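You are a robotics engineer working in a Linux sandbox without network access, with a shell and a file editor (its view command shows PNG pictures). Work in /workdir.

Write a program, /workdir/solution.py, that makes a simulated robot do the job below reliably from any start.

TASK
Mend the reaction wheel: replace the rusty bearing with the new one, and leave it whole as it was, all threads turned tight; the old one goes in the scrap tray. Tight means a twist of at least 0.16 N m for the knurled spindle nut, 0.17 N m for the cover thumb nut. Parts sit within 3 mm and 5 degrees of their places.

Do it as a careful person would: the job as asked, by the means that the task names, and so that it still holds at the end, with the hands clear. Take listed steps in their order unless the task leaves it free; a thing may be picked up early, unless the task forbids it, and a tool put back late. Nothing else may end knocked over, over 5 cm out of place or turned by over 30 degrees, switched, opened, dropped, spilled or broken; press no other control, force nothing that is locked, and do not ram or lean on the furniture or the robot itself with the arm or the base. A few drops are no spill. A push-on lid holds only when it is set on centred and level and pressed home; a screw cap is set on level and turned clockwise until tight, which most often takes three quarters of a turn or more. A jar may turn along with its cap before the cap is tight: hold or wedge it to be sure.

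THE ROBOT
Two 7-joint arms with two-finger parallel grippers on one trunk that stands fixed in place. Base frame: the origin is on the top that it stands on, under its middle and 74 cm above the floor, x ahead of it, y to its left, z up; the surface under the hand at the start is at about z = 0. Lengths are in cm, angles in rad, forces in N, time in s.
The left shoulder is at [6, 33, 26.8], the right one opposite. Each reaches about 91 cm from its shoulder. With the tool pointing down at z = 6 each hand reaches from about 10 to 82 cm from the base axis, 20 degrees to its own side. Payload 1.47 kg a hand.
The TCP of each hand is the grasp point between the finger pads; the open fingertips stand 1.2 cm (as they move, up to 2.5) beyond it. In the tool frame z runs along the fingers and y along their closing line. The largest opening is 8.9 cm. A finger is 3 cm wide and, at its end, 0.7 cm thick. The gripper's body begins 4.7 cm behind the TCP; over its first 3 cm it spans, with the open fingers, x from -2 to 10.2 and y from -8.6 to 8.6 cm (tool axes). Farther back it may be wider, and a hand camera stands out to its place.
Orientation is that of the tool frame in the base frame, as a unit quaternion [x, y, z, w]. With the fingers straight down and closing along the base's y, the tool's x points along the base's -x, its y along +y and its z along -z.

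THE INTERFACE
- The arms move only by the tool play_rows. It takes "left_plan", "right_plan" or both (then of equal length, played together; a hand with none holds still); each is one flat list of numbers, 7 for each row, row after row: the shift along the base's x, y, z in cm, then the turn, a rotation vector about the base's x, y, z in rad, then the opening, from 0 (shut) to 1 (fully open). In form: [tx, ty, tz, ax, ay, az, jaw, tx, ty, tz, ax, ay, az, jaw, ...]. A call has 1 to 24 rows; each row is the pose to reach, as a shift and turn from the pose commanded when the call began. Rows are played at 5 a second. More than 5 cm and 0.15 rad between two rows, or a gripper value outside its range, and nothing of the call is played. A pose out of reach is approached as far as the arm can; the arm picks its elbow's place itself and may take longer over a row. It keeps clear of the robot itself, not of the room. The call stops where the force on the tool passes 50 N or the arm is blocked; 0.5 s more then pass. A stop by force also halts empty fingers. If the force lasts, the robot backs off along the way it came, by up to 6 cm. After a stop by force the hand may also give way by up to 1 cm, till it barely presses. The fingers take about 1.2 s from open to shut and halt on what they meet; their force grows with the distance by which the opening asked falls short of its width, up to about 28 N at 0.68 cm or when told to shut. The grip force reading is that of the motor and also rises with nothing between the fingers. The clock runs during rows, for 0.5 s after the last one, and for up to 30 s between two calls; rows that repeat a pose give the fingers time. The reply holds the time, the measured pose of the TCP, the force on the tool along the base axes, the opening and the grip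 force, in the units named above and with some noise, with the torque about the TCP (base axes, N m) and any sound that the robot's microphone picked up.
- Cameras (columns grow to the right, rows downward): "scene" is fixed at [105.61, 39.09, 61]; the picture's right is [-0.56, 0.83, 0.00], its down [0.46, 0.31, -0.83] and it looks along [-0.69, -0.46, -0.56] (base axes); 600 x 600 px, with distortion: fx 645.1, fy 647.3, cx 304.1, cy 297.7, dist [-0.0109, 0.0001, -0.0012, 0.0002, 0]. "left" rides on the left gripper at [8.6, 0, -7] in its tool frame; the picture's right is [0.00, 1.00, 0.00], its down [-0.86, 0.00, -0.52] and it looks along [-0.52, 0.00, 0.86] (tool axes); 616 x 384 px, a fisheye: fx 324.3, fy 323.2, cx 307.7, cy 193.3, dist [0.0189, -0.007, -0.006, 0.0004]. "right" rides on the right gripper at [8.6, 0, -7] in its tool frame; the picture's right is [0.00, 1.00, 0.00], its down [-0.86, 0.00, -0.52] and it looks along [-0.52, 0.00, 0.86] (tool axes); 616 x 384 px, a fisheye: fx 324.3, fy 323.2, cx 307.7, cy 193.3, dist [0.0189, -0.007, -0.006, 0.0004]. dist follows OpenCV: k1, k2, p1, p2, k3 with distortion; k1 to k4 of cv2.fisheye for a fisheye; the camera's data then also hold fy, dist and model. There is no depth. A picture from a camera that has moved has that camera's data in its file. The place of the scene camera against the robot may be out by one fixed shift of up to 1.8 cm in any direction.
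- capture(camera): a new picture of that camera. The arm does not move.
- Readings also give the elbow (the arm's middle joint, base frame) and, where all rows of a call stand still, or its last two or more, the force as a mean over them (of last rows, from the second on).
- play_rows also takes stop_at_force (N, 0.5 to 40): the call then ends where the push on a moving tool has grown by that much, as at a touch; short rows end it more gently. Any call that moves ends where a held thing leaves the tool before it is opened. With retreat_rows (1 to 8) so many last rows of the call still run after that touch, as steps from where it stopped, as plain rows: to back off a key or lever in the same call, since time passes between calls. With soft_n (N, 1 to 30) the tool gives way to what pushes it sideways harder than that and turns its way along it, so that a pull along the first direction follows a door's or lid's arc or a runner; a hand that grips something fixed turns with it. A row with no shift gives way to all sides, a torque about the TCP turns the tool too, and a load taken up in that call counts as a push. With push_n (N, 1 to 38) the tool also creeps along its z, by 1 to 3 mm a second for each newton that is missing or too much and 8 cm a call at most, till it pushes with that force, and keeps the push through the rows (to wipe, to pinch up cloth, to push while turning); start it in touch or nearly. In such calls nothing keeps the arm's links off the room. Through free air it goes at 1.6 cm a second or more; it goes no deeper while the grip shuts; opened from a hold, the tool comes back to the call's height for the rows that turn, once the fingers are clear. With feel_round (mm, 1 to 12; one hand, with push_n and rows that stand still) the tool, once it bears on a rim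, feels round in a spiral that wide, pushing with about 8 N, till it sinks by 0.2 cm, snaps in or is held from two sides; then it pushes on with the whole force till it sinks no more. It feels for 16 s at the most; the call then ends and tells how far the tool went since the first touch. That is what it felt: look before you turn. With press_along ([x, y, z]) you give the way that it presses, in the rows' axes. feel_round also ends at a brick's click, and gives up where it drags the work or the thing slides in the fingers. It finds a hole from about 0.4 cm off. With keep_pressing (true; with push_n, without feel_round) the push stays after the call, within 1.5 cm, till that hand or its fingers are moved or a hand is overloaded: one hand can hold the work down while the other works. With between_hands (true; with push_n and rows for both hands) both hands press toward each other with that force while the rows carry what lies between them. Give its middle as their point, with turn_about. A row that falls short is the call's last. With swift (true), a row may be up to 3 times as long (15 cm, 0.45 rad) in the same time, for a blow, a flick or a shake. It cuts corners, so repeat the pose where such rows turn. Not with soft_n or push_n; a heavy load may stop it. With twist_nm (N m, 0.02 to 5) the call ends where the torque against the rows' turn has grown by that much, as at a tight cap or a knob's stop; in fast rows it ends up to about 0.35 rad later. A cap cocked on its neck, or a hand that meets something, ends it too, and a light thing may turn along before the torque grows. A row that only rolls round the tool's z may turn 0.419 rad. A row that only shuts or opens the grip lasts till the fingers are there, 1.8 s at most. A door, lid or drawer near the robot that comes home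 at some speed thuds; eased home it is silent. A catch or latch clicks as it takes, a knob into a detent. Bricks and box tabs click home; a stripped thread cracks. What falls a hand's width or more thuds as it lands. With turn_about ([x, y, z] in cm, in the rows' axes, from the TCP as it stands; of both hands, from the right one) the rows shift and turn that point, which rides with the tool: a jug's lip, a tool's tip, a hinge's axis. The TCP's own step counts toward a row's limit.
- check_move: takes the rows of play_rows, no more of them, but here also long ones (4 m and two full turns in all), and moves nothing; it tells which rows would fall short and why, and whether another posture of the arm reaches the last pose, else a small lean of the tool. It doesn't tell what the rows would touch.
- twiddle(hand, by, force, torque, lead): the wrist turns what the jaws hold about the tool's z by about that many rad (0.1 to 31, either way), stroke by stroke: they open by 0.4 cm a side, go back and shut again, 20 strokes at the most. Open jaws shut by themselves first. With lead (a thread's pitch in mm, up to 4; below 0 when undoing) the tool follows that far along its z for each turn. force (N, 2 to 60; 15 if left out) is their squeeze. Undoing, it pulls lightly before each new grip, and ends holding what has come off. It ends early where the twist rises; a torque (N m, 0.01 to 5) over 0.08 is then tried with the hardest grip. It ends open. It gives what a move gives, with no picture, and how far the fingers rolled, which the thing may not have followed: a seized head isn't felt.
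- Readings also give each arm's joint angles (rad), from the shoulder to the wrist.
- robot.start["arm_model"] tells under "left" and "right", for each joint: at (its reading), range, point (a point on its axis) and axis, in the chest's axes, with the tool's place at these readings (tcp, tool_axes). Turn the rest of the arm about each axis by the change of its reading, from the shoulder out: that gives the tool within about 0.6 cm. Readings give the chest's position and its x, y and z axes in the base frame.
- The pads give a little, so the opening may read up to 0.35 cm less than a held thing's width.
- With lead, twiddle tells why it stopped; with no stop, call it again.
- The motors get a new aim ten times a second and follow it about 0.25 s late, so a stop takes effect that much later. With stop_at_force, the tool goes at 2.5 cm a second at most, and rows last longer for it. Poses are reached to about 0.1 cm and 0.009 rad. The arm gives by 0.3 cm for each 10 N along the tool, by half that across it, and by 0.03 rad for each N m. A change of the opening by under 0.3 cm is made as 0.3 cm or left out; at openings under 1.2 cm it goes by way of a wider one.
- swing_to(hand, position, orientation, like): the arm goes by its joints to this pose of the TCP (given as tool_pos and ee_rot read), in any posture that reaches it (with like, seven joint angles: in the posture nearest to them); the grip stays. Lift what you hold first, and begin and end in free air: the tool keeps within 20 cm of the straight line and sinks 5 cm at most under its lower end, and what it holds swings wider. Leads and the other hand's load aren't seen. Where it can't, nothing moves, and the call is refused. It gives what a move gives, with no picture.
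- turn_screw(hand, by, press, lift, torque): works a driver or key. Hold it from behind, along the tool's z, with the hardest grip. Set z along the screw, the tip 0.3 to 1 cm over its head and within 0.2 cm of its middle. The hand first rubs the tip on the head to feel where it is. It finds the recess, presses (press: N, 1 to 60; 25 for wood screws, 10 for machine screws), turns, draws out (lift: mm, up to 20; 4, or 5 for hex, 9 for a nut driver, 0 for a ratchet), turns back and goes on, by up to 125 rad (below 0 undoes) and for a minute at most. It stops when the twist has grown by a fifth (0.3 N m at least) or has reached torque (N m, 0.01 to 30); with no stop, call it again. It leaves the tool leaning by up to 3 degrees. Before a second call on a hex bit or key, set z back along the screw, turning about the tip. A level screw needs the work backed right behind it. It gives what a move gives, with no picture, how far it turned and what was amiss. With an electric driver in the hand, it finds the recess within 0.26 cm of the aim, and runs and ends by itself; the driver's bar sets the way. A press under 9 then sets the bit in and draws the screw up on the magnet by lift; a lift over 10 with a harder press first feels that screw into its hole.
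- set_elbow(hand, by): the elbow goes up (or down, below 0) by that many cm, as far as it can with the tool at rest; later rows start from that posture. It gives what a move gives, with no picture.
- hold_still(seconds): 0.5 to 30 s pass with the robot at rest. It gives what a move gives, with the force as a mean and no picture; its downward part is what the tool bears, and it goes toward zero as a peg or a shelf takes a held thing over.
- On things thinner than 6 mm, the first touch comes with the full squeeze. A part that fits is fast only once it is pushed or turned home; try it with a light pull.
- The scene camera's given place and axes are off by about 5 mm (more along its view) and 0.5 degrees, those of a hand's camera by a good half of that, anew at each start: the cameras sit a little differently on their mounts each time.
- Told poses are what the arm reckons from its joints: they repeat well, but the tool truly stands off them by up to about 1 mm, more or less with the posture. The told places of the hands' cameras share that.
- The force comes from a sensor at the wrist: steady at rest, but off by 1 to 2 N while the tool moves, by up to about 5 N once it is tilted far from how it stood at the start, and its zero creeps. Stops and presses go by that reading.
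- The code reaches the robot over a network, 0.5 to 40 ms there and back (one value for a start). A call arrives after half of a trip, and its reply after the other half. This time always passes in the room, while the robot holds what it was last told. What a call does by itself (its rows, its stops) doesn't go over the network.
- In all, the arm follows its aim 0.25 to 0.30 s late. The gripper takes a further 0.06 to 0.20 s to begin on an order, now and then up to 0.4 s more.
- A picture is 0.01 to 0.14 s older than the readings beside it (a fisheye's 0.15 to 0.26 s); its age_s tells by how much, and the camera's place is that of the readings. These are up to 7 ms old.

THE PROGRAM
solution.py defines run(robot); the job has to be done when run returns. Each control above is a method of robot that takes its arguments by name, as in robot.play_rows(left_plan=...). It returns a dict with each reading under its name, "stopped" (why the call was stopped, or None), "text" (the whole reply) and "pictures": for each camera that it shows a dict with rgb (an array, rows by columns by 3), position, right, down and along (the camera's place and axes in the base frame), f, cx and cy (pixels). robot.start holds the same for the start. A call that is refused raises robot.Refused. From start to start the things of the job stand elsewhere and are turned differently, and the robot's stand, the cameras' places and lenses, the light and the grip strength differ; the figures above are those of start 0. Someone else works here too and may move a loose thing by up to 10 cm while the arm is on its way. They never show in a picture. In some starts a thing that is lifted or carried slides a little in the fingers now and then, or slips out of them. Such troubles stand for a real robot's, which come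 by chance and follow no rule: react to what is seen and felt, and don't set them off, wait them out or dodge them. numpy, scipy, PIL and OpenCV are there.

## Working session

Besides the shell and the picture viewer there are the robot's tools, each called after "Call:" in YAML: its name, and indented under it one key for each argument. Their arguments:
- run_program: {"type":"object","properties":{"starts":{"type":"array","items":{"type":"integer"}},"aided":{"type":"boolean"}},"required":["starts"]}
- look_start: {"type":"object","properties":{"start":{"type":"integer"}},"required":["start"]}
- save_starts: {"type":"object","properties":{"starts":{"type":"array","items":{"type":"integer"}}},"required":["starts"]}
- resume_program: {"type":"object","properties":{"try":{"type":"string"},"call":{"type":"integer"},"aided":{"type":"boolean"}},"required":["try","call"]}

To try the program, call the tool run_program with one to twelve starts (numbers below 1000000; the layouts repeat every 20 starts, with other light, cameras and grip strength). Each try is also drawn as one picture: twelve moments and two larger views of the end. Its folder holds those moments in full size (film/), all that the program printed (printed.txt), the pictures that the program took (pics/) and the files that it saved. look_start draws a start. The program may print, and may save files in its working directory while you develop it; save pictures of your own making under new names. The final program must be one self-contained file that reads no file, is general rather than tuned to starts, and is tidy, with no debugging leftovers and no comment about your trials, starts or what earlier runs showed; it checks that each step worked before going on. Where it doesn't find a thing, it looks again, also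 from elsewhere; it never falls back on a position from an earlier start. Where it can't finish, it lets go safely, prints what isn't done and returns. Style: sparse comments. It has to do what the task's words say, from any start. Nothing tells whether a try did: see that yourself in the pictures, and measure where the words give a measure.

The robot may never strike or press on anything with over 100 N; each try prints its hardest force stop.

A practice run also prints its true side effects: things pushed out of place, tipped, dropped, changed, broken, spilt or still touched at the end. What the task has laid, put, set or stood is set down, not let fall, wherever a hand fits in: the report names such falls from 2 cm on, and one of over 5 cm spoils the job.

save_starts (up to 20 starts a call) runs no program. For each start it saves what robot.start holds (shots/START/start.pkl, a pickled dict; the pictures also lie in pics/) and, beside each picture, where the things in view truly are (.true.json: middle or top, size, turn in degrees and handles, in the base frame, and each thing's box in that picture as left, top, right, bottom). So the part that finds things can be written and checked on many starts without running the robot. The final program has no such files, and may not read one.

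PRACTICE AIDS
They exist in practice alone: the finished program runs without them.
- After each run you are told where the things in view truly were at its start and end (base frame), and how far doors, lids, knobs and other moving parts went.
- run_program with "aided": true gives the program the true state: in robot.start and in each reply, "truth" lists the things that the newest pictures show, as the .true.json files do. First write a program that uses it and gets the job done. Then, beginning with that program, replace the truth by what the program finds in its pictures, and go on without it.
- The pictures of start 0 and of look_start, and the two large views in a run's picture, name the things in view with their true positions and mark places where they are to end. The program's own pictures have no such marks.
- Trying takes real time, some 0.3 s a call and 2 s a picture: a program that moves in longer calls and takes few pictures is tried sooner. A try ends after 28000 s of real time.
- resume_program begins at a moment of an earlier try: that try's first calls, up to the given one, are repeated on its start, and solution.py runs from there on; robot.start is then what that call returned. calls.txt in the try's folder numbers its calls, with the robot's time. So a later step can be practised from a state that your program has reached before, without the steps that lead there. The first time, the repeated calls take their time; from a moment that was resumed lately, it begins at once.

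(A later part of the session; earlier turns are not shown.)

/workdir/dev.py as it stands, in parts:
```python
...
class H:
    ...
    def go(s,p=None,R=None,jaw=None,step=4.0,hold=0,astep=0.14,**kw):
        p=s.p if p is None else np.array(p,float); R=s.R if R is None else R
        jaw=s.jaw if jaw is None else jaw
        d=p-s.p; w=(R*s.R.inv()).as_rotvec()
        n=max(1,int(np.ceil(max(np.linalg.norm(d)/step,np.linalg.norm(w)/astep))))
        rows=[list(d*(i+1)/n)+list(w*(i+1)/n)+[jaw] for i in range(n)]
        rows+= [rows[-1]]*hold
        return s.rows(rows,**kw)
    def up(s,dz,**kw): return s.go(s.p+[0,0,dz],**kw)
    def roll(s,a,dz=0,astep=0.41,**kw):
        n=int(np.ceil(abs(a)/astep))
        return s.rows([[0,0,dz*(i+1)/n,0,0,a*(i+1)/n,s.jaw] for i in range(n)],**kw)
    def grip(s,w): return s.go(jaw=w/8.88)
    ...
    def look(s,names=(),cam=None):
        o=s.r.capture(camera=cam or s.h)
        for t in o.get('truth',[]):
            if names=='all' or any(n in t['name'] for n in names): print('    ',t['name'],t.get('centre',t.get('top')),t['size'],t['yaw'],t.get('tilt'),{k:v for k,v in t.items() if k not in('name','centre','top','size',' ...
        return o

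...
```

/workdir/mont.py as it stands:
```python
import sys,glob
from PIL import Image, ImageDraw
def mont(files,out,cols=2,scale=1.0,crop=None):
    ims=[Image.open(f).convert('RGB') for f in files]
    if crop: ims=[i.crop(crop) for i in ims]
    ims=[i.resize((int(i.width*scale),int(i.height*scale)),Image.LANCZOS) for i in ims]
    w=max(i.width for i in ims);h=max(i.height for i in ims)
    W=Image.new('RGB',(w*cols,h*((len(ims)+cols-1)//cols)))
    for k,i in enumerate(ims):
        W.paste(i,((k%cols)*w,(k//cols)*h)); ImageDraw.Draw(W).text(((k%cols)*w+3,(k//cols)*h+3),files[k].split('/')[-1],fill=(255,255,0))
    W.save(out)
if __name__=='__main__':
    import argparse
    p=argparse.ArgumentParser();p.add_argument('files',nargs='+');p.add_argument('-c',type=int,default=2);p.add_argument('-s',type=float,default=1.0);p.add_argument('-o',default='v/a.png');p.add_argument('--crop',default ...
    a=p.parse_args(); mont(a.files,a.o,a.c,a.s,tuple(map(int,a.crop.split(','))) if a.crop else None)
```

View /workdir/v/a.png

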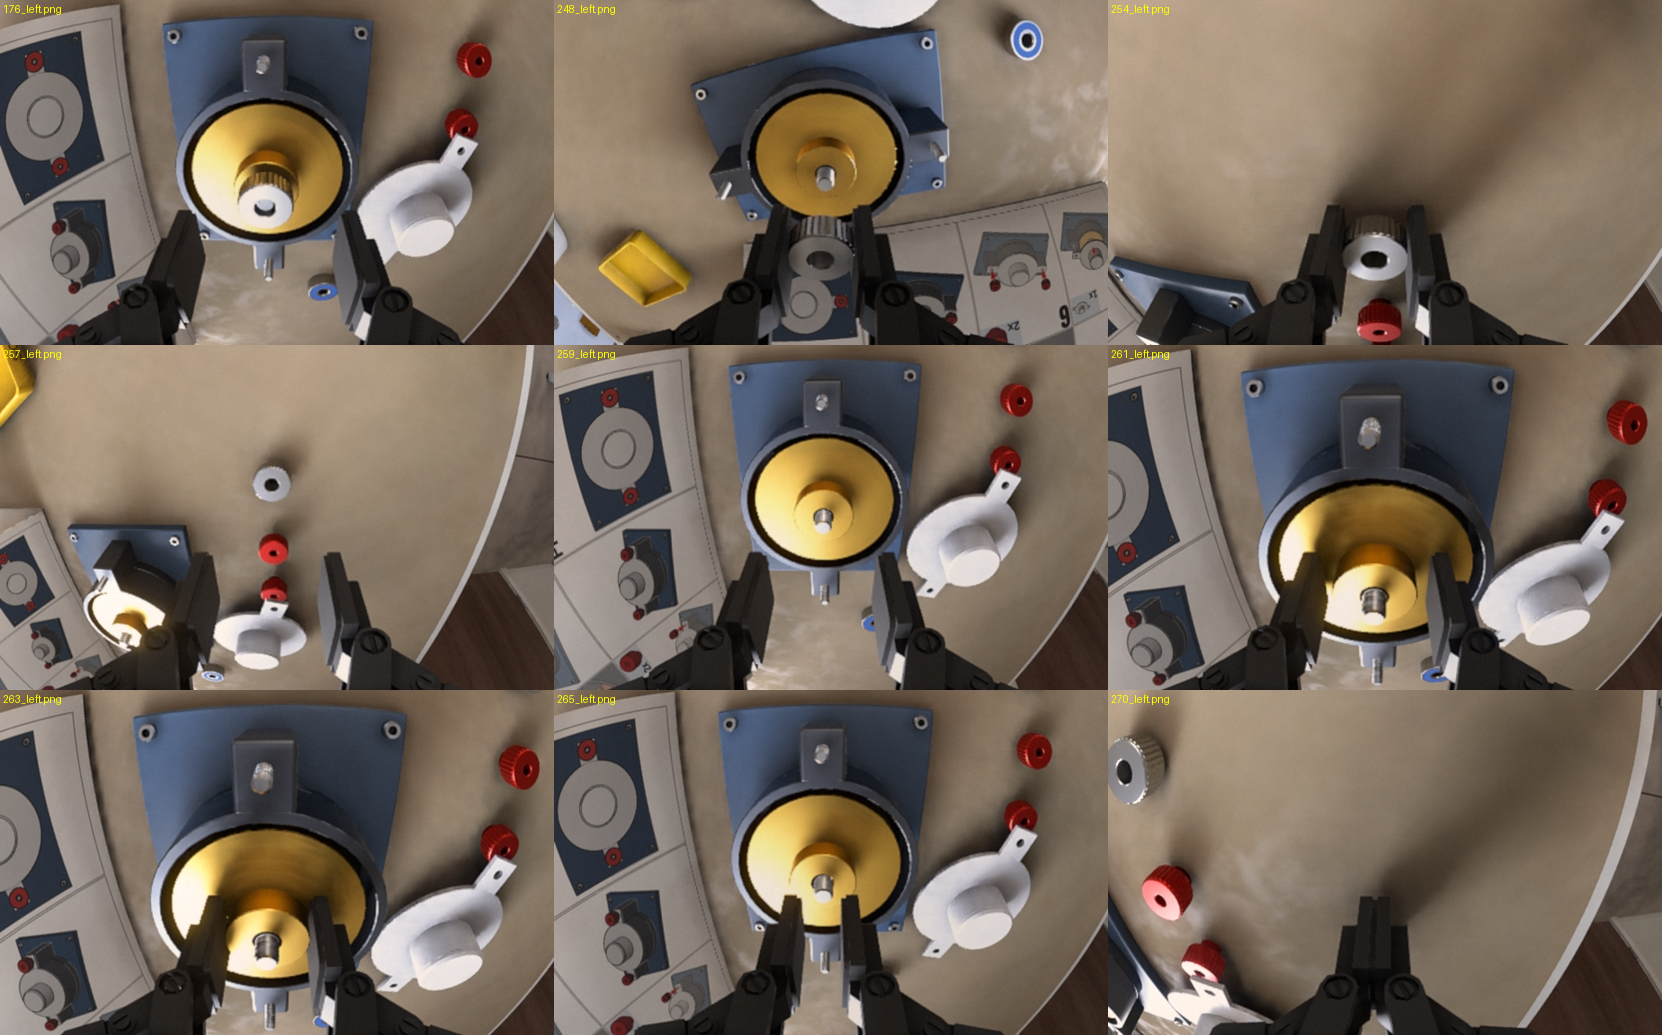

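```bash
cd /workdir; grep -n -B3 -A3 "375.2" runs/007_start12/calls.txt | head -12; cat > solution.py <<'EOF'
import sys; sys.path.insert(0,'/workdir')
from dev import *
def run(robot):
    L=H(robot,'left',jaw=0)
    for i in range(8):
        o=L.up(0.2,hold=2)
        if i%2: L.look(['fly'])
    if o['left_grip_width']<3: return
    for i in range(5):
        o=L.up(1,hold=2)
        L.look(['fly'])
    if o['left_grip_width']<3: return
    L.go([40,30,14.5],step=2)
    L.look(['fly','bear'],cam='scene')
    L.go([40,30,5.5],step=2)
    L.go([40,30,3],stop_at_force=2,step=0.3)
    L.look(['fly'])
    L.grip(5)
    L.up(12)
    L.look()
    L.go([45.5,3.7,20])
    L.look()
    L.go([45.5,3.7,12])
    L.look(['bear'])
    L.go([49,3.7,12])
    L.look()
EOF
```

```text
225-225 372.0 s capture
226-226 373.8 s play_rows
227-227 373.8 s capture
228:228 375.2 s play_rows
229:229 375.2 s capture
230-230 376.9 s play_rows
231-231 377.0 s capture
232-232 379.0 s play_rows
```

Call:
resume_program:
  try: "007_start12"
  call: 229
  aided: true

```text
start 12: the program ran to its end; ended at 405 s after 36 calls; force stops 0; side effects: none; picture: runs/008_start12/film.png
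truly, at the start (base frame, cm): new bearing middle [61.8, 9.1, 0.7], turned 6.0 degrees; domed wheel cover middle [45.5, 3.7, 6.9], turned -180.0 degrees; cover thumb nut middle [52.3, 3.7, 6.6], turned -180.0 degrees; cover thumb nut middle [38.7, 3.7, 6.6], turned -180.0 degrees; scrap top [18.4, -8.5, 0.4], turned -159.0 degrees; leaflet middle [55.3, -16.4, 13.3], turned 178.0 degrees; scrap tray middle [18.4, -8.5, 1.3], turned -159.0 degrees
truly, at the end (base frame, cm): new bearing middle [61.8, 9.1, 0.7], turned 6.0 degrees; brass flywheel middle [40.0, 30.0, 1.6], turned 179.0 degrees; domed wheel cover middle [51.5, 16.2, 2.6], turned 165.0 degrees; knurled spindle nut middle [32.1, 18.0, 0.8], turned 43.0 degrees; cover thumb nut middle [43.1, 18.1, 1.1], turned 23.0 degrees; cover thumb nut middle [38.1, 18.0, 1.0], turned 14.0 degrees; rusty bearing middle [45.5, 3.7, 3.7], turned -180.0 degrees; scrap top [18.4, -8.5, 0.4], turned -159.0 degrees; leaflet middle [55.3, -16.4, 13.3], turned 178.0 degrees; scrap tray middle [18.4, -8.5, 1.3], turned -159.0 degrees
56 el 16 24 54  
     brass flywheel [45.4, 3.8, 5.3] [9.0, 9.0, 3.1] -180.0 0 
rows 381.1 45.4 3.74 8.31 yaw 0.00 F -0.1 -0.5 -4.9 Tz -0.01 w 3.59 j7 -2.56 el 15 24 54  
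rows 382.3 45.38 3.73 8.57 yaw 0.00 F 0.1 -0.3 -5.1 Tz -0.02 w 3.59 j7 -2.56 el 15 24 54  
     brass flywheel [45.4, 3.8, 5.8] [9.0, 9.0, 3.1] -180.0 0 
rows 383.5 45.4 3.74 8.69 yaw 0.00 F 0.5 -0.3 -5.1 Tz -0.01 w 3.59 j7 -2.55 el 15 24 54  
rows 384.7 45.39 3.74 8.89 yaw 0.00 F 0.7 -0.6 -5.4 Tz -0.01 w 3.59 j7 -2.55 el 15 24 54  
     brass flywheel [45.4, 3.8, 6.1] [9.0, 9.0, 3.1] -180.0 0 
rows 385.9 45.35 3.73 10.08 yaw 0.00 F 0.1 -0.3 -5.0 Tz -0.01 w 3.59 j7 -2.55 el 15 25 54  
     brass flywheel [45.4, 3.8, 7.3] [9.0, 9.0, 3.1] -180.0 0 
rows 387.1 45.43 3.69 11.08 yaw 0.00 F 0.1 0.1 -5.1 Tz -0.01 w 3.59 j7 -2.54 el 15 25 54  
     brass flywheel [45.5, 3.7, 8.3] [9.0, 9.0, 3.1] -180.0 0 
rows 388.3 45.39 3.73 12.09 yaw 0.00 F 0.0 -0.1 -5.0 Tz 0.0 w 3.59 j7 -2.54 el 14 25 54  
     brass flywheel [45.4, 3.8, 9.3] [9.0, 9.0, 3.1] -180.0 0 
rows 389.5 45.42 3.71 13.06 yaw 0.00 F 0.0 -0.1 -4.9 Tz -0.01 w 3.59 j7 -2.53 el 14 26 55  
     brass flywheel [45.5, 3.7, 10.3] [9.0, 9.0, 3.1] -180.0 0 
rows 390.8 45.41 3.71 14.04 yaw 0.00 F 0.1 -0.1 -5.2 Tz 0.0 w 3.59 j7 -2.53 el 14 26 55  
     brass flywheel [45.4, 3.7, 11.3] [9.0, 9.0, 3.1] -180.0 0 
rows 394.2 39.92 30.02 14.5 yaw 0.01 F 0.2 0.0 -5.0 Tz -0.01 w 3.59 j7 -2.87 el 2 38 56  
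     new bearing [61.8, 9.1, 0.7] [3.2, 3.2, 1.4] 6.0 0 
     brass flywheel [39.9, 30.0, 11.1] [9.0, 9.0, 3.1] 179.0 0 
     rusty bearing [45.5, 3.7, 3.7] [3.2, 3.2, 1.4] -180.0 0 
rows 395.8 39.93 30.06 5.53 yaw 0.00 F 0.3 0.1 -5.1 Tz -0.02 w 3.59 j7 -2.98 el 9 34 56  
rows 397.2 40.0 30.03 4.88 yaw 0.00 F -0.1 0.1 -2.7 Tz -0.02 w 3.59 j7 -3.00 el 10 34 56 stopped in row 5 (left hand): the force on the tool changed by as much 
     brass flywheel [40.0, 30.0, 1.6] [9.0, 9.0, 3.1] 179.0 0 
rows 398.4 40.01 30.02 4.88 yaw 0.00 F 0.2 -0.1 -0.3 Tz -0.02 w 4.97 j7 -3.00 el 10 34 56  
rows 399.6 39.97 29.97 16.9 yaw 0.00 F 0.4 0.0 -0.2 Tz -0.02 w 4.97 j7 -2.86 el 1 39 56  
rows 402.4 45.45 3.78 19.98 yaw 0.00 F 0.5 0.0 -0.3 Tz -0.01 w 4.97 j7 -2.52 el 12 28 55  
rows 404.2 45.41 3.77 11.94 yaw 0.00 F 0.3 0.1 -0.3 Tz 0.0 w 4.97 j7 -2.54 el 14 25 54  
     new bearing [61.8, 9.1, 0.7] [3.2, 3.2, 1.4] 6.0 0 
     rusty bearing [45.5, 3.7, 3.7] [3.2, 3.2, 1.4] -180.0 0 
rows 405.0 49.0 3.64 11.97 yaw 0.00 F 0.1 -0.2 -0.3 Tz -0.01 w 4.97 j7 -2.59 el 16 24 53
```

```bash
cd /workdir; d=$(ls -d runs/* | tail -1); f=($d/pics/*_left.png); n=${#f[@]}; python3 mont.py ${f[@]:$((n-6)):3} ${f[@]:$((n-2)):2}  -c 3 -s 1; tail -1 $d/calls.txt
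```

```text
265 405.1 s capture
```

View /workdir/v/a.png

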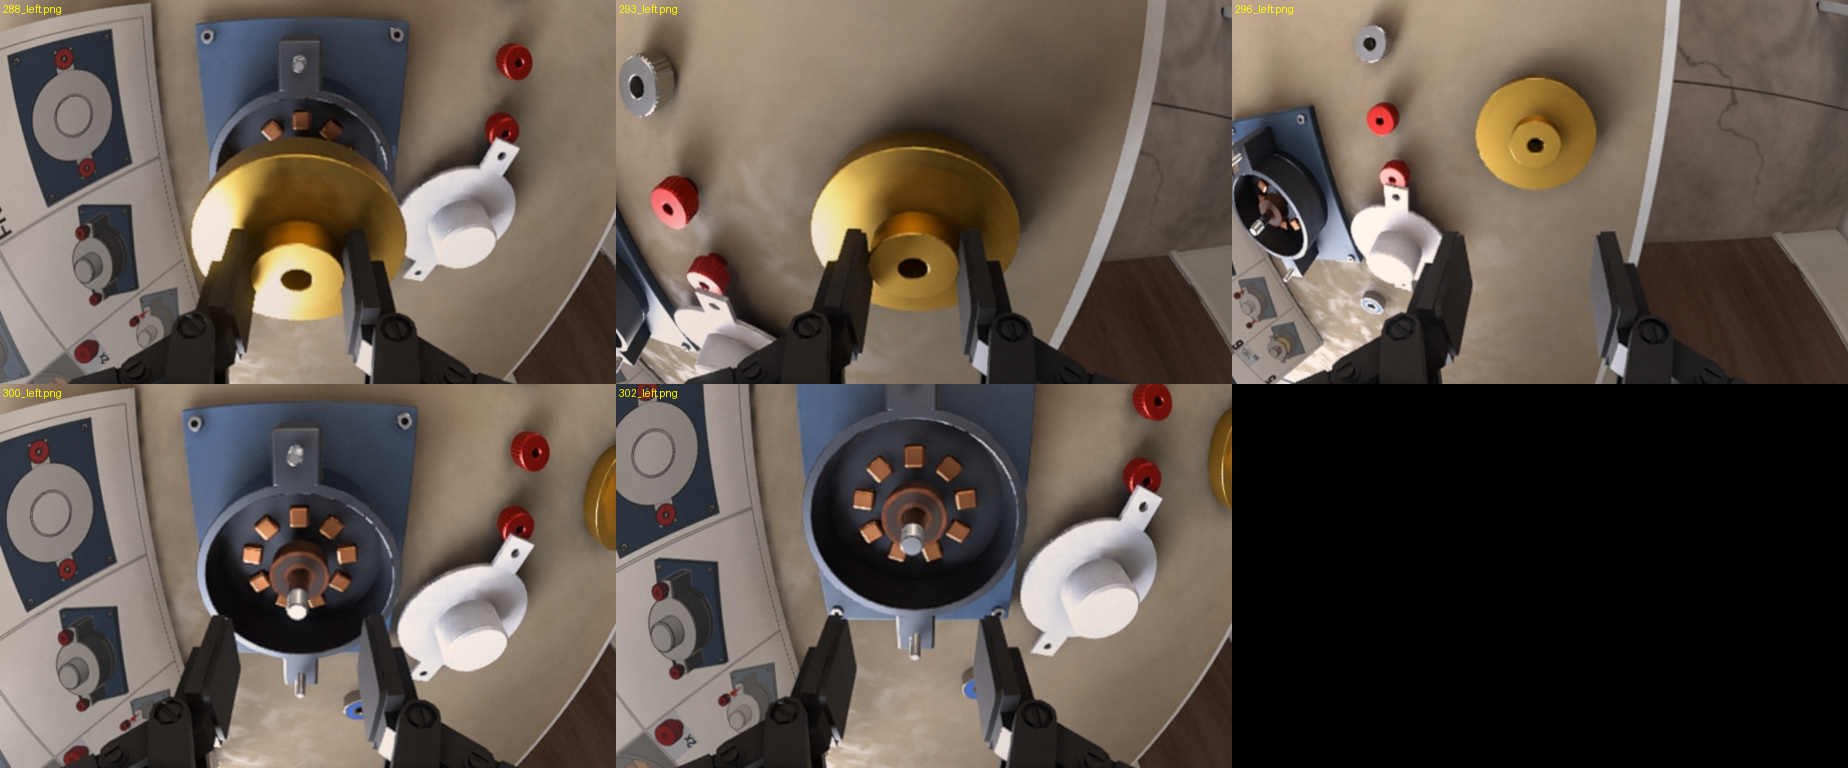

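```bash
cd /workdir; cat > solution.py <<'EOF'
import sys; sys.path.insert(0,'/workdir')
from dev import *
def T(L,name,cam=None):
    o=L.look([name],cam=cam)
    return [np.array(t['centre']) for t in o['truth'] if name in t['name']]
def probe(L,name,c,ztop,zlow,offs):
    L.quiet=True
    L.go([c[0],c[1],ztop])
    b=T(L,name)[0]; off=b[:2]-np.array(L.last['left_tool_pos'][:2])
    for d in offs:
        L.go([c[0]-off[0]+d[0],c[1]-off[1]+d[1],ztop],hold=1)
        print('offset',d)
        L.quiet=False
        o=L.go([L.p[0],L.p[1],zlow],step=0.2,stop_at_force=4)
        L.quiet=True
        T(L,name)
        L.go([L.p[0],L.p[1],ztop],step=1)
    L.quiet=False
    return off
def run(robot):
    L=H(robot,'left')
    L.go([45.5,3.7,10],jaw=4.4/8.88)
    L.go([45.5,3.7,5.6],step=2)
    L.look()
    L.grip(0)
    for i in range(3):
        o=L.up(0.3,hold=2)
    L.look(['rusty'])
    L.up(5,step=1)
    L.look(['rusty'])
    L.go([18.4,-8.5,11.5],step=3)
    L.look(['rusty'])
    L.go([18.4,-8.5,4.5],step=3)
    L.go([18.4,-8.5,2.5],step=0.3,stop_at_force=2)
    L.grip(4.4)
    L.up(10)
    L.look(['rusty'])
    L.go([61.8,9.1,13])
    b=T(L,'new')[0]
    L.go([b[0],b[1],7]); L.look()
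    L.go([b[0],b[1],2.6],step=2)
    L.grip(0)
    L.look(['new'])
    L.up(8,step=2)
    L.go([45.5,3.7,10.6],step=2)
    off=probe(L,'new',[45.5,3.7],10.0,8.0,[(0,0),(0.1,0),(0.2,0),(0,0.15),(0,0.3)])
    L.go([45.5-off[0],3.7-off[1],10],hold=1)
    L.go([L.p[0],L.p[1],5.0],step=0.25,stop_at_force=5)
    L.look(['new'])
    L.grip(4.4)
    L.up(8)
    L.look(['new'])
    b=T(L,'fly',cam='scene')[0]
    L.go([b[0],b[1],13],jaw=5/8.88)
    L.go([b[0],b[1],4.2],step=3)
    L.grip(0)
    L.up(10,step=2)
    L.look(['fly'])
    L.go([45.5,3.7,13],step=2)
    off=probe(L,'fly',[45.5,3.7],12.0,8.5,[(0,0),(0.1,0),(0.2,0),(0,0.3)])
    L.go([45.5-off[0],3.7-off[1],12],hold=1)
    L.go([L.p[0],L.p[1],7.0],step=0.25,stop_at_force=8)
    L.look(['fly'])
    L.grip(4.8)
    L.up(6)
    L.look(['fly'])
EOF
```

```text
(no output)
```

Call:
resume_program:
  try: "008_start12"
  call: 265
  aided: true

```text
start 12: the program ran to its end; ended at 504 s after 85 calls; force stops 0; side effects: none; picture: runs/009_start12/film.png
truly, at the start (base frame, cm): new bearing middle [61.8, 9.1, 0.7], turned 6.0 degrees; domed wheel cover middle [45.5, 3.7, 6.9], turned -180.0 degrees; cover thumb nut middle [52.3, 3.7, 6.6], turned -180.0 degrees; cover thumb nut middle [38.7, 3.7, 6.6], turned -180.0 degrees; scrap top [18.4, -8.5, 0.4], turned -159.0 degrees; leaflet middle [55.3, -16.4, 13.3], turned 178.0 degrees; scrap tray middle [18.4, -8.5, 1.3], turned -159.0 degrees
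truly, at the end (base frame, cm): brass flywheel middle [45.5, 3.7, 4.7], turned -177.0 degrees; domed wheel cover middle [51.5, 16.2, 2.6], turned 165.0 degrees; knurled spindle nut middle [32.1, 18.0, 0.8], turned 43.0 degrees; cover thumb nut middle [43.1, 18.1, 1.1], turned 23.0 degrees; cover thumb nut middle [38.1, 18.0, 1.0], turned 14.0 degrees; rusty bearing middle [18.4, -8.5, 1.1], turned 180.0 degrees; scrap top [18.4, -8.6, 0.4], turned -159.0 degrees; leaflet middle [55.3, -16.4, 13.3], turned 178.0 degrees; scrap tray middle [18.4, -8.6, 1.3], turned -159.0 degrees
7 -2.55 el 15 25 54  
rows 459.8 45.47 3.72 5.62 yaw 0.00 F 1.1 -1.3 0.3 Tz 0.0 w 3.16 j7 -2.56 el 17 23 53 stopped in row 20 (left hand): the force on the tool changed by as muc 
     new bearing [45.5, 3.7, 3.7] [3.2, 3.2, 1.4] 7.0 0 
rows 461.0 45.38 3.78 5.61 yaw 0.00 F 0.2 0.0 -0.4 Tz -0.01 w 4.4 j7 -2.56 el 17 23 53  
rows 461.9 45.41 3.83 13.57 yaw 0.00 F 0.1 0.4 -0.7 Tz 0.0 w 4.35 j7 -2.53 el 14 26 55  
     new bearing [45.5, 3.7, 3.7] [3.2, 3.2, 1.4] 4.0 0 
     brass flywheel [40.0, 30.0, 1.6] [9.0, 9.0, 3.1] -180.0 0 
rows 464.8 39.99 30.05 12.96 yaw 0.00 F 0.5 0.0 -0.4 Tz -0.01 w 5.0 j7 -2.90 el 3 37 56  
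rows 466.7 39.94 30.08 4.21 yaw 0.01 F 0.5 -0.2 0.0 Tz -0.01 w 5.0 j7 -3.03 el 10 33 56  
rows 468.1 39.92 30.08 4.22 yaw 0.01 F -0.1 0.2 -0.2 Tz -0.08 w 3.59 j7 -3.02 el 10 33 56  
rows 469.7 39.97 30.06 14.22 yaw 0.01 F 0.4 0.2 -5.4 Tz -0.02 w 3.59 j7 -2.90 el 2 38 56  
     brass flywheel [40.0, 30.1, 11.5] [9.0, 9.0, 3.1] 180.0 0 
rows 473.1 45.43 3.75 12.98 yaw -0.00 F 0.4 -0.2 -5.3 Tz -0.01 w 3.59 j7 -2.53 el 14 26 55  
     brass flywheel [45.4, 3.8, 9.3] [9.0, 9.0, 3.1] 180.0 0 
offset (0, 0)
rows 479.0 45.45 3.77 8.44 yaw -0.00 F 0.9 -0.7 -5.3 Tz -0.01 w 3.59 j7 -2.55 el 16 24 54  
     brass flywheel [45.5, 3.8, 5.8] [9.0, 9.0, 3.1] 180.0 0 
offset (0.1, 0)
rows 485.6 45.51 3.76 8.46 yaw -0.00 F -1.5 -1.9 -4.3 Tz -0.01 w 3.59 j7 -2.56 el 16 24 54  
     brass flywheel [45.5, 3.8, 5.8] [9.0, 9.0, 3.1] 180.0 0 
offset (0.2, 0)
rows 490.9 45.6 3.81 10.23 yaw -0.00 F 0.1 -0.3 -5.4 Tz -0.02 w 3.59 j7 -2.55 el 15 25 54 stopped in row 12 (left hand): the force on the tool changed by as muc 
     brass flywheel [45.6, 3.8, 7.5] [9.0, 9.0, 3.1] 180.0 0 
offset (0, 0.3)
rows 495.8 45.46 3.83 10.15 yaw -0.00 F 1.0 -3.5 -6.1 Tz -0.01 w 3.59 j7 -2.55 el 15 25 54 stopped in row 12 (left hand): the force on the tool changed by as muc 
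     brass flywheel [45.5, 3.8, 7.5] [9.0, 9.0, 3.1] 179.0 0 
rows 497.8 45.56 3.84 12.04 yaw -0.00 F 0.3 0.0 -5.5 Tz -0.01 w 3.59 j7 -2.54 el 14 26 54  
rows 501.3 45.54 3.8 9.07 yaw -0.00 F -1.0 -2.1 -4.3 Tz -0.02 w 3.59 j7 -2.55 el 16 25 54 stopped in row 15 (left hand): the force on the tool changed by as muc 
     brass flywheel [45.6, 3.8, 6.4] [9.0, 9.0, 3.1] 180.0 0 
rows 502.6 45.58 3.85 9.06 yaw -0.00 F 0.4 -0.2 -0.4 Tz -0.01 w 4.75 j7 -2.55 el 16 25 54  
rows 503.5 45.6 3.88 14.99 yaw -0.00 F 0.4 0.1 -0.7 Tz -0.01 w 4.75 j7 -2.53 el 14 27 55  
     brass flywheel [45.5, 3.7, 4.7] [9.0, 9.0, 3.1] -177.0 0
```

```bash
cd /workdir; d=$(ls -d runs/* | tail -1); cut -c1-140 $d/printed.txt | sed 's/\[9.0, 9.0, 3.1\]//; s/\[3.2, 3.2, 1.4\]//; s/(left hand).*//; s/j7.*el [-0-9]* [-0-9]* [-0-9]*//'
```

```text
rows 407.8 45.46 3.67 9.95 yaw 0.00 F 0.0 -0.2 -0.1 Tz -0.01 w 4.35   
rows 409.0 45.43 3.66 5.46 yaw 0.00 F 0.4 -0.1 0.1 Tz -0.01 w 4.35   
rows 410.4 45.46 3.68 5.53 yaw 0.00 F 1.0 -0.1 -0.1 Tz -0.01 w 3.21   
rows 411.6 45.44 3.68 5.82 yaw 0.00 F 0.3 0.3 -0.7 Tz 0.0 w 3.21   
rows 412.7 45.48 3.67 6.12 yaw 0.00 F 0.2 0.2 -0.9 Tz 0.0 w 3.21   
rows 413.9 45.51 3.66 6.38 yaw 0.00 F 0.4 0.2 -0.7 Tz -0.01 w 3.21   
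     rusty bearing [45.5, 3.7, 4.6]  180.0 0 
rows 415.7 45.44 3.69 11.43 yaw 0.00 F 0.1 -0.1 -0.9 Tz -0.01 w 3.21   
     rusty bearing [45.5, 3.7, 9.7]  180.0 0 
rows 418.3 18.39 -8.52 11.47 yaw 0.00 F 0.2 -0.1 -0.7 Tz -0.02 w 3.21   
     rusty bearing [18.4, -8.5, 9.7]  180.0 0 
rows 419.5 18.38 -8.54 4.42 yaw 0.00 F 0.5 -0.1 -0.6 Tz 0.0 w 3.21   
rows 421.5 18.34 -8.6 2.96 yaw 0.00 F 0.3 -0.5 0.0 Tz 0.0 w 3.21  stopped in row 7 
rows 422.4 18.34 -8.59 2.95 yaw 0.00 F 0.1 -0.2 -0.2 Tz 0.0 w 4.4   
rows 423.6 18.4 -8.48 12.97 yaw 0.00 F 0.4 0.3 -0.3 Tz -0.02 w 4.4   
     rusty bearing [18.4, -8.5, 1.1]  180.0 0 
rows 426.6 61.84 9.12 12.98 yaw 0.00 F 0.3 -0.2 -0.1 Tz -0.01 w 4.4   
     new bearing [61.8, 9.1, 0.7]  6.0 0 
rows 427.8 61.81 9.24 6.93 yaw 0.00 F 0.1 0.2 -0.6 Tz -0.02 w 4.4   
rows 429.0 61.85 9.17 2.66 yaw 0.00 F 0.5 0.1 -0.1 Tz -0.02 w 4.4   
rows 430.4 61.81 9.19 2.63 yaw 0.00 F 0.4 -0.5 0.0 Tz -0.02 w 3.16   
     new bearing [61.8, 9.2, 0.7]  6.0 0 
rows 431.8 61.88 9.22 10.54 yaw 0.00 F 0.2 0.0 -0.8 Tz -0.02 w 3.16   
rows 434.1 45.55 3.75 10.63 yaw 0.00 F 0.6 -0.3 -0.7 Tz -0.01 w 3.16   
     new bearing [45.5, 3.8, 8.1]  6.0 0 
offset (0, 0)
rows 438.5 45.5 3.71 8.0 yaw 0.00 F 0.0 -0.2 -0.7 Tz 0.0 w 3.16   
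     new bearing [45.5, 3.7, 6.1]  6.0 0 
offset (0.1, 0)
rows 441.6 45.59 3.72 9.88 yaw 0.00 F -0.5 0.2 -0.5 Tz -0.01 w 3.16  stopped in row 3 
     new bearing [45.6, 3.7, 8.0]  6.0 0 
offset (0.2, 0)
rows 444.5 45.77 3.71 10.02 yaw 0.00 F 0.5 0.2 -0.2 Tz -0.01 w 3.16  stopped in row 3 
     new bearing [45.8, 3.7, 8.1]  6.0 0 
offset (0, 0.15)
rows 448.7 45.47 3.73 8.69 yaw 0.00 F 2.1 -2.5 -1.2 Tz -0.01 w 3.16  stopped in row 9 
     new bearing [45.5, 3.7, 6.8]  6.0 0 
offset (0, 0.3)
rows 452.6 45.53 4.01 10.01 yaw 0.00 F 0.5 -0.1 -0.3 Tz 0.0 w 3.16  stopped in row 3 
     new bearing [45.5, 4.0, 8.1]  7.0 0 
rows 455.2 45.46 3.78 9.93 yaw 0.00 F 0.7 -0.1 -0.9 Tz -0.02 w 3.16   
rows 459.8 45.47 3.72 5.62 yaw 0.00 F 1.1 -1.3 0.3 Tz 0.0 w 3.16  stopped in row 20 
     new bearing [45.5, 3.7, 3.7]  7.0 0 
rows 461.0 45.38 3.78 5.61 yaw 0.00 F 0.2 0.0 -0.4 Tz -0.01 w 4.4   
rows 461.9 45.41 3.83 13.57 yaw 0.00 F 0.1 0.4 -0.7 Tz 0.0 w 4.35   
     new bearing [45.5, 3.7, 3.7]  4.0 0 
     brass flywheel [40.0, 30.0, 1.6]  -180.0 0 
rows 464.8 39.99 30.05 12.96 yaw 0.00 F 0.5 0.0 -0.4 Tz -0.01 w 5.0   
rows 466.7 39.94 30.08 4.21 yaw 0.01 F 0.5 -0.2 0.0 Tz -0.01 w 5.0   
rows 468.1 39.92 30.08 4.22 yaw 0.01 F -0.1 0.2 -0.2 Tz -0.08 w 3.59   
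rows 469.7 39.97 30.06 14.22 yaw 0.01 F 0.4 0.2 -5.4 Tz -0.02 w 3.59   
     brass flywheel [40.0, 30.1, 11.5]  180.0 0 
rows 473.1 45.43 3.75 12.98 yaw -0.00 F 0.4 -0.2 -5.3 Tz -0.01 w 3.59   
     brass flywheel [45.4, 3.8, 9.3]  180.0 0 
offset (0, 0)
rows 479.0 45.45 3.77 8.44 yaw -0.00 F 0.9 -0.7 -5.3 Tz -0.01 w 3.59   
     brass flywheel [45.5, 3.8, 5.8]  180.0 0 
offset (0.1, 0)
rows 485.6 45.51 3.76 8.46 yaw -0.00 F -1.5 -1.9 -4.3 Tz -0.01 w 3.59   
     brass flywheel [45.5, 3.8, 5.8]  180.0 0 
offset (0.2, 0)
rows 490.9 45.6 3.81 10.23 yaw -0.00 F 0.1 -0.3 -5.4 Tz -0.02 w 3.59  stopped in row 12 
     brass flywheel [45.6, 3.8, 7.5]  180.0 0 
offset (0, 0.3)
rows 495.8 45.46 3.83 10.15 yaw -0.00 F 1.0 -3.5 -6.1 Tz -0.01 w 3.59  stopped in row 12 
     brass flywheel [45.5, 3.8, 7.5]  179.0 0 
rows 497.8 45.56 3.84 12.04 yaw -0.00 F 0.3 0.0 -5.5 Tz -0.01 w 3.59   
rows 501.3 45.54 3.8 9.07 yaw -0.00 F -1.0 -2.1 -4.3 Tz -0.02 w 3.59  stopped in row 15 
     brass flywheel [45.6, 3.8, 6.4]  180.0 0 
rows 502.6 45.58 3.85 9.06 yaw -0.00 F 0.4 -0.2 -0.4 Tz -0.01 w 4.75   
rows 503.5 45.6 3.88 14.99 yaw -0.00 F 0.4 0.1 -0.7 Tz -0.01 w 4.75   
     brass flywheel [45.5, 3.7, 4.7]  -177.0 0 
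```

```bash
cd /workdir; tail -1 runs/009_start12/calls.txt; cat >> dev.py <<'EOF'

def T(L,name,cam=None):
    o=L.look([name],cam=cam)
    return [np.array(t['centre']) for t in o['truth'] if name in t['name']]
def fine(L,p,n=3,tol=0.03):
    q=L.quiet; L.quiet=True
    p=np.array(p,float)
    o=L.go(p,hold=1)
    for i in range(n):
        e=p-np.array(o[L.h+'_tool_pos'])
        print('   err',e)
        if np.abs(e[:2]).max()<tol: break
        o=L.go(L.p+e*0.8,hold=1)
    L.quiet=q
EOF
cat > solution.py <<'EOF'
import sys; sys.path.insert(0,'/workdir')
from dev import *
def run(robot):
    L=H(robot,'left')
    L.go([32.1,18,12],jaw=4/8.88)
    b=T(L,'spindle')[0]
    L.go([b[0],b[1],6])
    fine(L,[b[0],b[1],2.7])
    L.grip(0)
    L.up(8,step=2)
    L.go([45.5,3.7,10.6],step=2)
    L.roll(4.5)
    b=T(L,'spindle')[0]; off=b[:2]-np.array(L.last['left_tool_pos'][:2])
    fine(L,[45.5-off[0],3.7-off[1],10.3])
    T(L,'spindle')
    L.up(-1.0,step=0.1,stop_at_force=3)
    T(L,'spindle')
    L.up(-0.1,hold=2)
    for i in range(4):
        L.roll(-1.0,dz=-0.15/6.283)
    T(L,'spindle')
    L.up(0.25,hold=2)
    T(L,'spindle')
    L.up(-0.15,hold=2)
    for k in range(12):
        L.quiet=True
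        L.grip(3.6)
        L.roll(4.0)
        L.grip(0)
        L.quiet=False
        o=L.roll(-4.0,dz=-0.15*4/6.283,twist_nm=0.1)
        if k%2 or o['stopped']: T(L,'spindle')
        if o['stopped']: break
    print(o['text'][-400:])
    L.grip(3.6); L.roll(1.0); L.grip(0)
    for i in range(8):
        L.roll(-0.03)
    T(L,'spindle')
    for i in range(3):
        L.roll(-0.2)
    T(L,'spindle')
EOF
```

```text
350 503.6 s capture
```

Call:
resume_program:
  try: "009_start12"
  call: 350
  aided: true

```text
start 12: the program ran to its end; ended at 611 s after 83 calls; force stops 0; side effects: rw spindle nut is still touched; picture: runs/010_start12/film.png
truly, at the start (base frame, cm): new bearing middle [61.8, 9.1, 0.7], turned 6.0 degrees; domed wheel cover middle [45.5, 3.7, 6.9], turned -180.0 degrees; cover thumb nut middle [52.3, 3.7, 6.6], turned -180.0 degrees; cover thumb nut middle [38.7, 3.7, 6.6], turned -180.0 degrees; scrap top [18.4, -8.5, 0.4], turned -159.0 degrees; leaflet middle [55.3, -16.4, 13.3], turned 178.0 degrees; scrap tray middle [18.4, -8.5, 1.3], turned -159.0 degrees
truly, at the end (base frame, cm): brass flywheel middle [45.5, 3.7, 4.7], turned -177.0 degrees; domed wheel cover middle [51.5, 16.2, 2.6], turned 165.0 degrees; knurled spindle nut middle [45.5, 3.7, 7.0], turned -60.0 degrees; cover thumb nut middle [43.1, 18.1, 1.1], turned 23.0 degrees; cover thumb nut middle [38.1, 18.0, 1.0], turned 14.0 degrees; rusty bearing middle [18.4, -8.5, 1.1], turned 180.0 degrees; scrap top [18.4, -8.6, 0.4], turned -159.0 degrees; leaflet middle [55.3, -16.4, 13.3], turned 178.0 degrees; scrap tray middle [18.4, -8.6, 1.3], turned -159.0 degrees
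 
rows 568.7 45.57 3.72 9.36 yaw 0.50 F 1.8 1.8 -0.3 Tz 0.02 w 2.75 j7 -2.03 el 16 25 54  
rows 576.1 45.52 3.69 9.26 yaw 0.50 F 2.0 2.7 -0.3 Tz 0.01 w 2.73 j7 -2.03 el 16 25 54  
     knurled spindle nut [45.5, 3.7, 7.2] [2.8, 2.8, 1.5] 136.0 0 
rows 584.3 45.53 3.7 9.14 yaw 0.50 F 0.3 0.5 -0.1 Tz 0.02 w 2.81 j7 -2.04 el 16 25 54  
rows 592.2 45.58 3.72 9.07 yaw 0.50 F 1.9 2.0 -0.4 Tz 0.0 w 2.75 j7 -2.03 el 16 25 54  
     knurled spindle nut [45.5, 3.7, 7.1] [2.8, 2.8, 1.5] 38.0 0 
rows 598.9 45.53 3.69 8.96 yaw 2.98 F 0.8 1.5 -0.3 Tz -0.3 w 2.73 j7 0.35 el 14 23 53 stopped in row 6 (left hand): the torque grew by the amount asked; the 
     knurled spindle nut [45.5, 3.7, 7.0] [2.8, 2.8, 1.5] -55.0 0 
_gripper_force: 0.0
right_joint angles: [1.012, -0.372, -0.339, 1.977, -0.122, 1.518, -2.44]
right_elbow: [4.31, -39.0, 55.91]
left joints allow a turn about the tool's z of: [3.491, -3.316]
chest position: [0.0, -0.01, 26.79]
chest axes: [[1.0, 0.0, 0.0], [0.0, 1.0, 0.0], [0.0, 0.0, 1.0]]
stopped in row 6 (left hand): the torque grew by the amount asked; the commanded pose is now the measured one
rows 599.9 45.53 3.68 8.96 yaw 2.99 F -0.1 0.2 -0.3 Tz -0.02 w 3.65 j7 0.36 el 14 23 53  
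rows 601.1 45.57 3.74 8.91 yaw -2.30 F 0.2 0.4 -0.3 Tz -0.02 w 3.65 j7 1.29 el 13 22 53  
rows 602.5 45.54 3.69 8.91 yaw -2.30 F 0.4 -0.4 -0.3 Tz -0.02 w 2.73 j7 1.29 el 13 21 53  
rows 603.2 45.54 3.69 8.91 yaw -2.32 F 0.0 -0.7 -0.3 Tz 0.26 w 2.73 j7 1.27 el 13 21 53  
rows 604.0 45.54 3.69 8.91 yaw -2.35 F -0.5 0.0 -0.1 Tz 0.28 w 2.73 j7 1.25 el 13 21 53  
rows 604.8 45.51 3.69 8.92 yaw -2.38 F -0.4 -0.2 0.0 Tz 0.28 w 2.73 j7 1.22 el 14 22 53  
rows 605.6 45.52 3.7 8.92 yaw -2.40 F -0.2 0.2 0.0 Tz 0.42 w 2.73 j7 1.19 el 14 22 53  
rows 606.4 45.54 3.73 8.92 yaw -2.43 F 0.0 0.1 0.2 Tz 0.42 w 2.75 j7 1.17 el 14 22 53  
rows 607.2 45.55 3.73 8.92 yaw -2.47 F 0.1 0.1 0.0 Tz 0.36 w 2.75 j7 1.13 el 14 22 53  
rows 608.0 45.56 3.73 8.92 yaw -2.50 F 0.2 0.2 -0.3 Tz 0.35 w 2.75 j7 1.10 el 14 22 53  
rows 608.7 45.53 3.71 8.92 yaw -2.52 F 1.3 1.5 0.0 Tz 0.3 w 2.75 j7 1.08 el 14 22 53  
     knurled spindle nut [45.5, 3.7, 7.0] [2.8, 2.8, 1.5] -60.0 0 
rows 609.6 45.51 3.69 8.91 yaw -2.74 F -0.2 0.3 -0.2 Tz 0.09 w 2.75 j7 0.89 el 14 22 53  
rows 610.3 45.48 3.67 8.92 yaw -2.93 F -2.2 -0.9 0.1 Tz 0.43 w 2.73 j7 0.71 el 14 22 53  
rows 611.1 45.61 3.67 8.92 yaw -3.13 F 1.0 -0.1 -0.4 Tz 0.22 w 2.81 j7 0.51 el 14 22 53  
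     knurled spindle nut [45.5, 3.7, 7.0] [2.8, 2.8, 1.5] -60.0 0
```

```bash
cd /workdir; d=$(ls -d runs/* | tail -1); cut -c1-200 $d/printed.txt | head -36 | sed 's/\[2.8, 2.8, 1.5\]//; s/(left hand).*//; s/j7.*el [-0-9]* [-0-9]* [-0-9]*//'
```

```text
rows 505.3 32.07 17.99 11.95 yaw -0.00 F 0.3 -0.1 -0.4 Tz -0.02 w 3.97   
     knurled spindle nut [32.1, 18.0, 0.8]  43.0 0 
rows 506.3 32.03 18.01 6.05 yaw -0.00 F 0.1 -0.3 -0.4 Tz 0.0 w 3.97   
   err [ 0.07 -0.05 -0.03]
   err [ 0.02  0.02 -0.03]
rows 509.4 32.08 17.98 2.74 yaw -0.00 F 0.1 0.1 -0.2 Tz -0.01 w 2.73   
rows 510.9 32.08 17.96 10.71 yaw -0.00 F 0.2 -0.2 -0.9 Tz -0.01 w 2.73   
rows 513.5 45.42 3.67 10.6 yaw -0.00 F -0.2 0.1 -1.2 Tz 0.0 w 2.73   
rows 516.3 45.45 3.66 10.54 yaw -1.79 F 0.1 0.2 -0.9 Tz -0.01 w 2.73   
     knurled spindle nut [45.4, 3.7, 8.6]  -59.0 0 
   err [ 0.03  0.03 -0.02]
   err [ 0.04  0.03 -0.01]
   err [-0.05 -0.02  0.01]
     knurled spindle nut [45.5, 3.6, 8.3]  -59.0 0 
rows 521.9 45.51 3.69 9.9 yaw -1.79 F -0.1 0.4 -0.4 Tz -0.01 w 2.73  stopped in row 6 
     knurled spindle nut [45.5, 3.7, 7.9]  -59.0 0 
rows 523.1 45.51 3.69 9.9 yaw -1.79 F -0.9 0.7 2.3 Tz -0.02 w 2.73   
rows 524.3 45.52 3.69 9.88 yaw -2.79 F -0.6 1.1 2.6 Tz 0.01 w 2.73   
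rows 525.5 45.53 3.69 9.86 yaw 2.50 F -0.4 0.8 2.4 Tz 0.0 w 2.73   
rows 526.6 45.53 3.66 9.84 yaw 1.50 F 0.0 0.4 2.5 Tz 0.01 w 2.73   
rows 527.8 45.52 3.67 9.82 yaw 0.50 F -0.3 0.6 2.7 Tz 0.02 w 2.73   
     knurled spindle nut [45.5, 3.7, 7.8]  72.0 0 
rows 529.0 45.52 3.67 9.82 yaw 0.50 F 2.4 -1.2 -3.7 Tz -0.04 w 2.73   
     knurled spindle nut [45.5, 3.7, 7.8]  72.0 0 
rows 530.2 45.52 3.67 9.82 yaw 0.50 F 0.1 0.2 -0.1 Tz -0.03 w 2.73   
rows 537.9 45.56 3.69 9.79 yaw 0.50 F 1.3 2.6 2.2 Tz 0.0 w 2.75   
rows 545.4 45.53 3.7 9.66 yaw 0.50 F 0.4 0.3 -0.3 Tz -0.03 w 2.81   
     knurled spindle nut [45.5, 3.7, 7.6]  -27.0 0 
rows 553.3 45.55 3.7 9.58 yaw 0.50 F 2.2 2.3 -0.2 Tz 0.0 w 2.73   
rows 560.6 45.54 3.72 9.51 yaw 0.50 F 1.1 2.3 2.5 Tz 0.0 w 2.81   
     knurled spindle nut [45.5, 3.7, 7.4]  -125.0 0 
rows 568.7 45.57 3.72 9.36 yaw 0.50 F 1.8 1.8 -0.3 Tz 0.02 w 2.75   
rows 576.1 45.52 3.69 9.26 yaw 0.50 F 2.0 2.7 -0.3 Tz 0.01 w 2.73   
     knurled spindle nut [45.5, 3.7, 7.2]  136.0 0 
rows 584.3 45.53 3.7 9.14 yaw 0.50 F 0.3 0.5 -0.1 Tz 0.02 w 2.81   
rows 592.2 45.58 3.72 9.07 yaw 0.50 F 1.9 2.0 -0.4 Tz 0.0 w 2.75   
```

```bash
cd /workdir; cat > geo.py <<'EOF'
import numpy as np, json, pickle, cv2
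from PIL import Image
def load(path):
    d=json.load(open(path.replace('.png','.json')))
    for k in ('position','right','down','along','dist'): d[k]=np.array(d[k],float)
    d['rgb']=np.array(Image.open(path).convert('RGB')); return d
def project(c,P):
    Q=(np.asarray(P,float)-c['position'])@np.array([c['right'],c['down'],c['along']]).T
    x,y,z=Q[...,0],Q[...,1],Q[...,2]; k=c['dist']
    if c['model']=='fisheye':
        r=np.hypot(x,y)+1e-9; t=np.arctan2(r,z); t2=t*t
        s=t*(1+t2*(k[0]+t2*(k[1]+t2*(k[2]+t2*k[3]))))/r; u,v=x*s,y*s; ok=t<1.3
    else:
        ok=z>1; z=np.where(ok,z,1); a,b=x/z,y/z; r2=a*a+b*b; s=1+r2*(k[0]+r2*(k[1]+r2*k[4]))
        u=a*s+2*k[2]*a*b+k[3]*(r2+2*a*a); v=b*s+k[2]*(r2+2*b*b)+2*k[3]*a*b; ok&=r2<1
    return np.stack([np.where(ok,c['cx']+c['f']*u,-1e4),np.where(ok,c['cy']+c['fy']*v,-1e4)],-1)
def truth(s):
    T={}
    for c in ['scene','left','right']:
        for t in json.load(open(f'shots/{s}/pics/000_{c}.true.json'))['things']:
            T.setdefault(t['name'],{})[tuple(t.get('centre',t.get('top')))]=t
    return {k:list(v.values()) for k,v in T.items()}
EOF
python3 - <<'EOF'
from geo import *
tiles=[]
for s in range(20):
    d=pickle.load(open(f'shots/{s}/start.pkl','rb')); T=truth(s)
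    cv=T['domed wheel cover'][0]; c=np.array(cv['centre']); a=np.radians(cv['yaw'])
    R=np.array([[np.cos(a),-np.sin(a)],[np.sin(a),np.cos(a)]])
    u,v=np.meshgrid(np.arange(-70,70,.35),np.arange(55,-50,-.35))
    P=np.zeros(u.shape+(3,)); P[...,:2]=np.stack([u,v],-1)@R.T+c[:2]
    p=d['pictures']['scene']; uv=project(p,P).astype('f4')
    im=cv2.remap(p['rgb'],uv[...,0],uv[...,1],cv2.INTER_LINEAR)
    for h in ('left','right'):
        p=d['pictures'][h]; uv=project(p,P).astype('f4'); i2=cv2.remap(p['rgb'],uv[...,0],uv[...,1],cv2.INTER_LINEAR)
        m=im.sum(2)==0; im[m]=i2[m]
    px=lambda q:(int((((np.array(q)-c[:2])@R)[0]+70)/.35),int((55-((np.array(q)-c[:2])@R)[1])/.35))
    cv2.circle(im,px((6,33)),18,(255,0,0),2);cv2.circle(im,px((6,-33)),18,(0,255,0),2);cv2.circle(im,px((0,0)),10,(255,255,0),2)
    cv2.putText(im,str(s),(5,20),0,.7,(255,255,0),2)
    tiles.append(im)
W=np.vstack([np.hstack(tiles[i*5:i*5+5]) for i in range(4)])
Image.fromarray(W).save('v/a.png')
EOF
```

```text
(no output)
```

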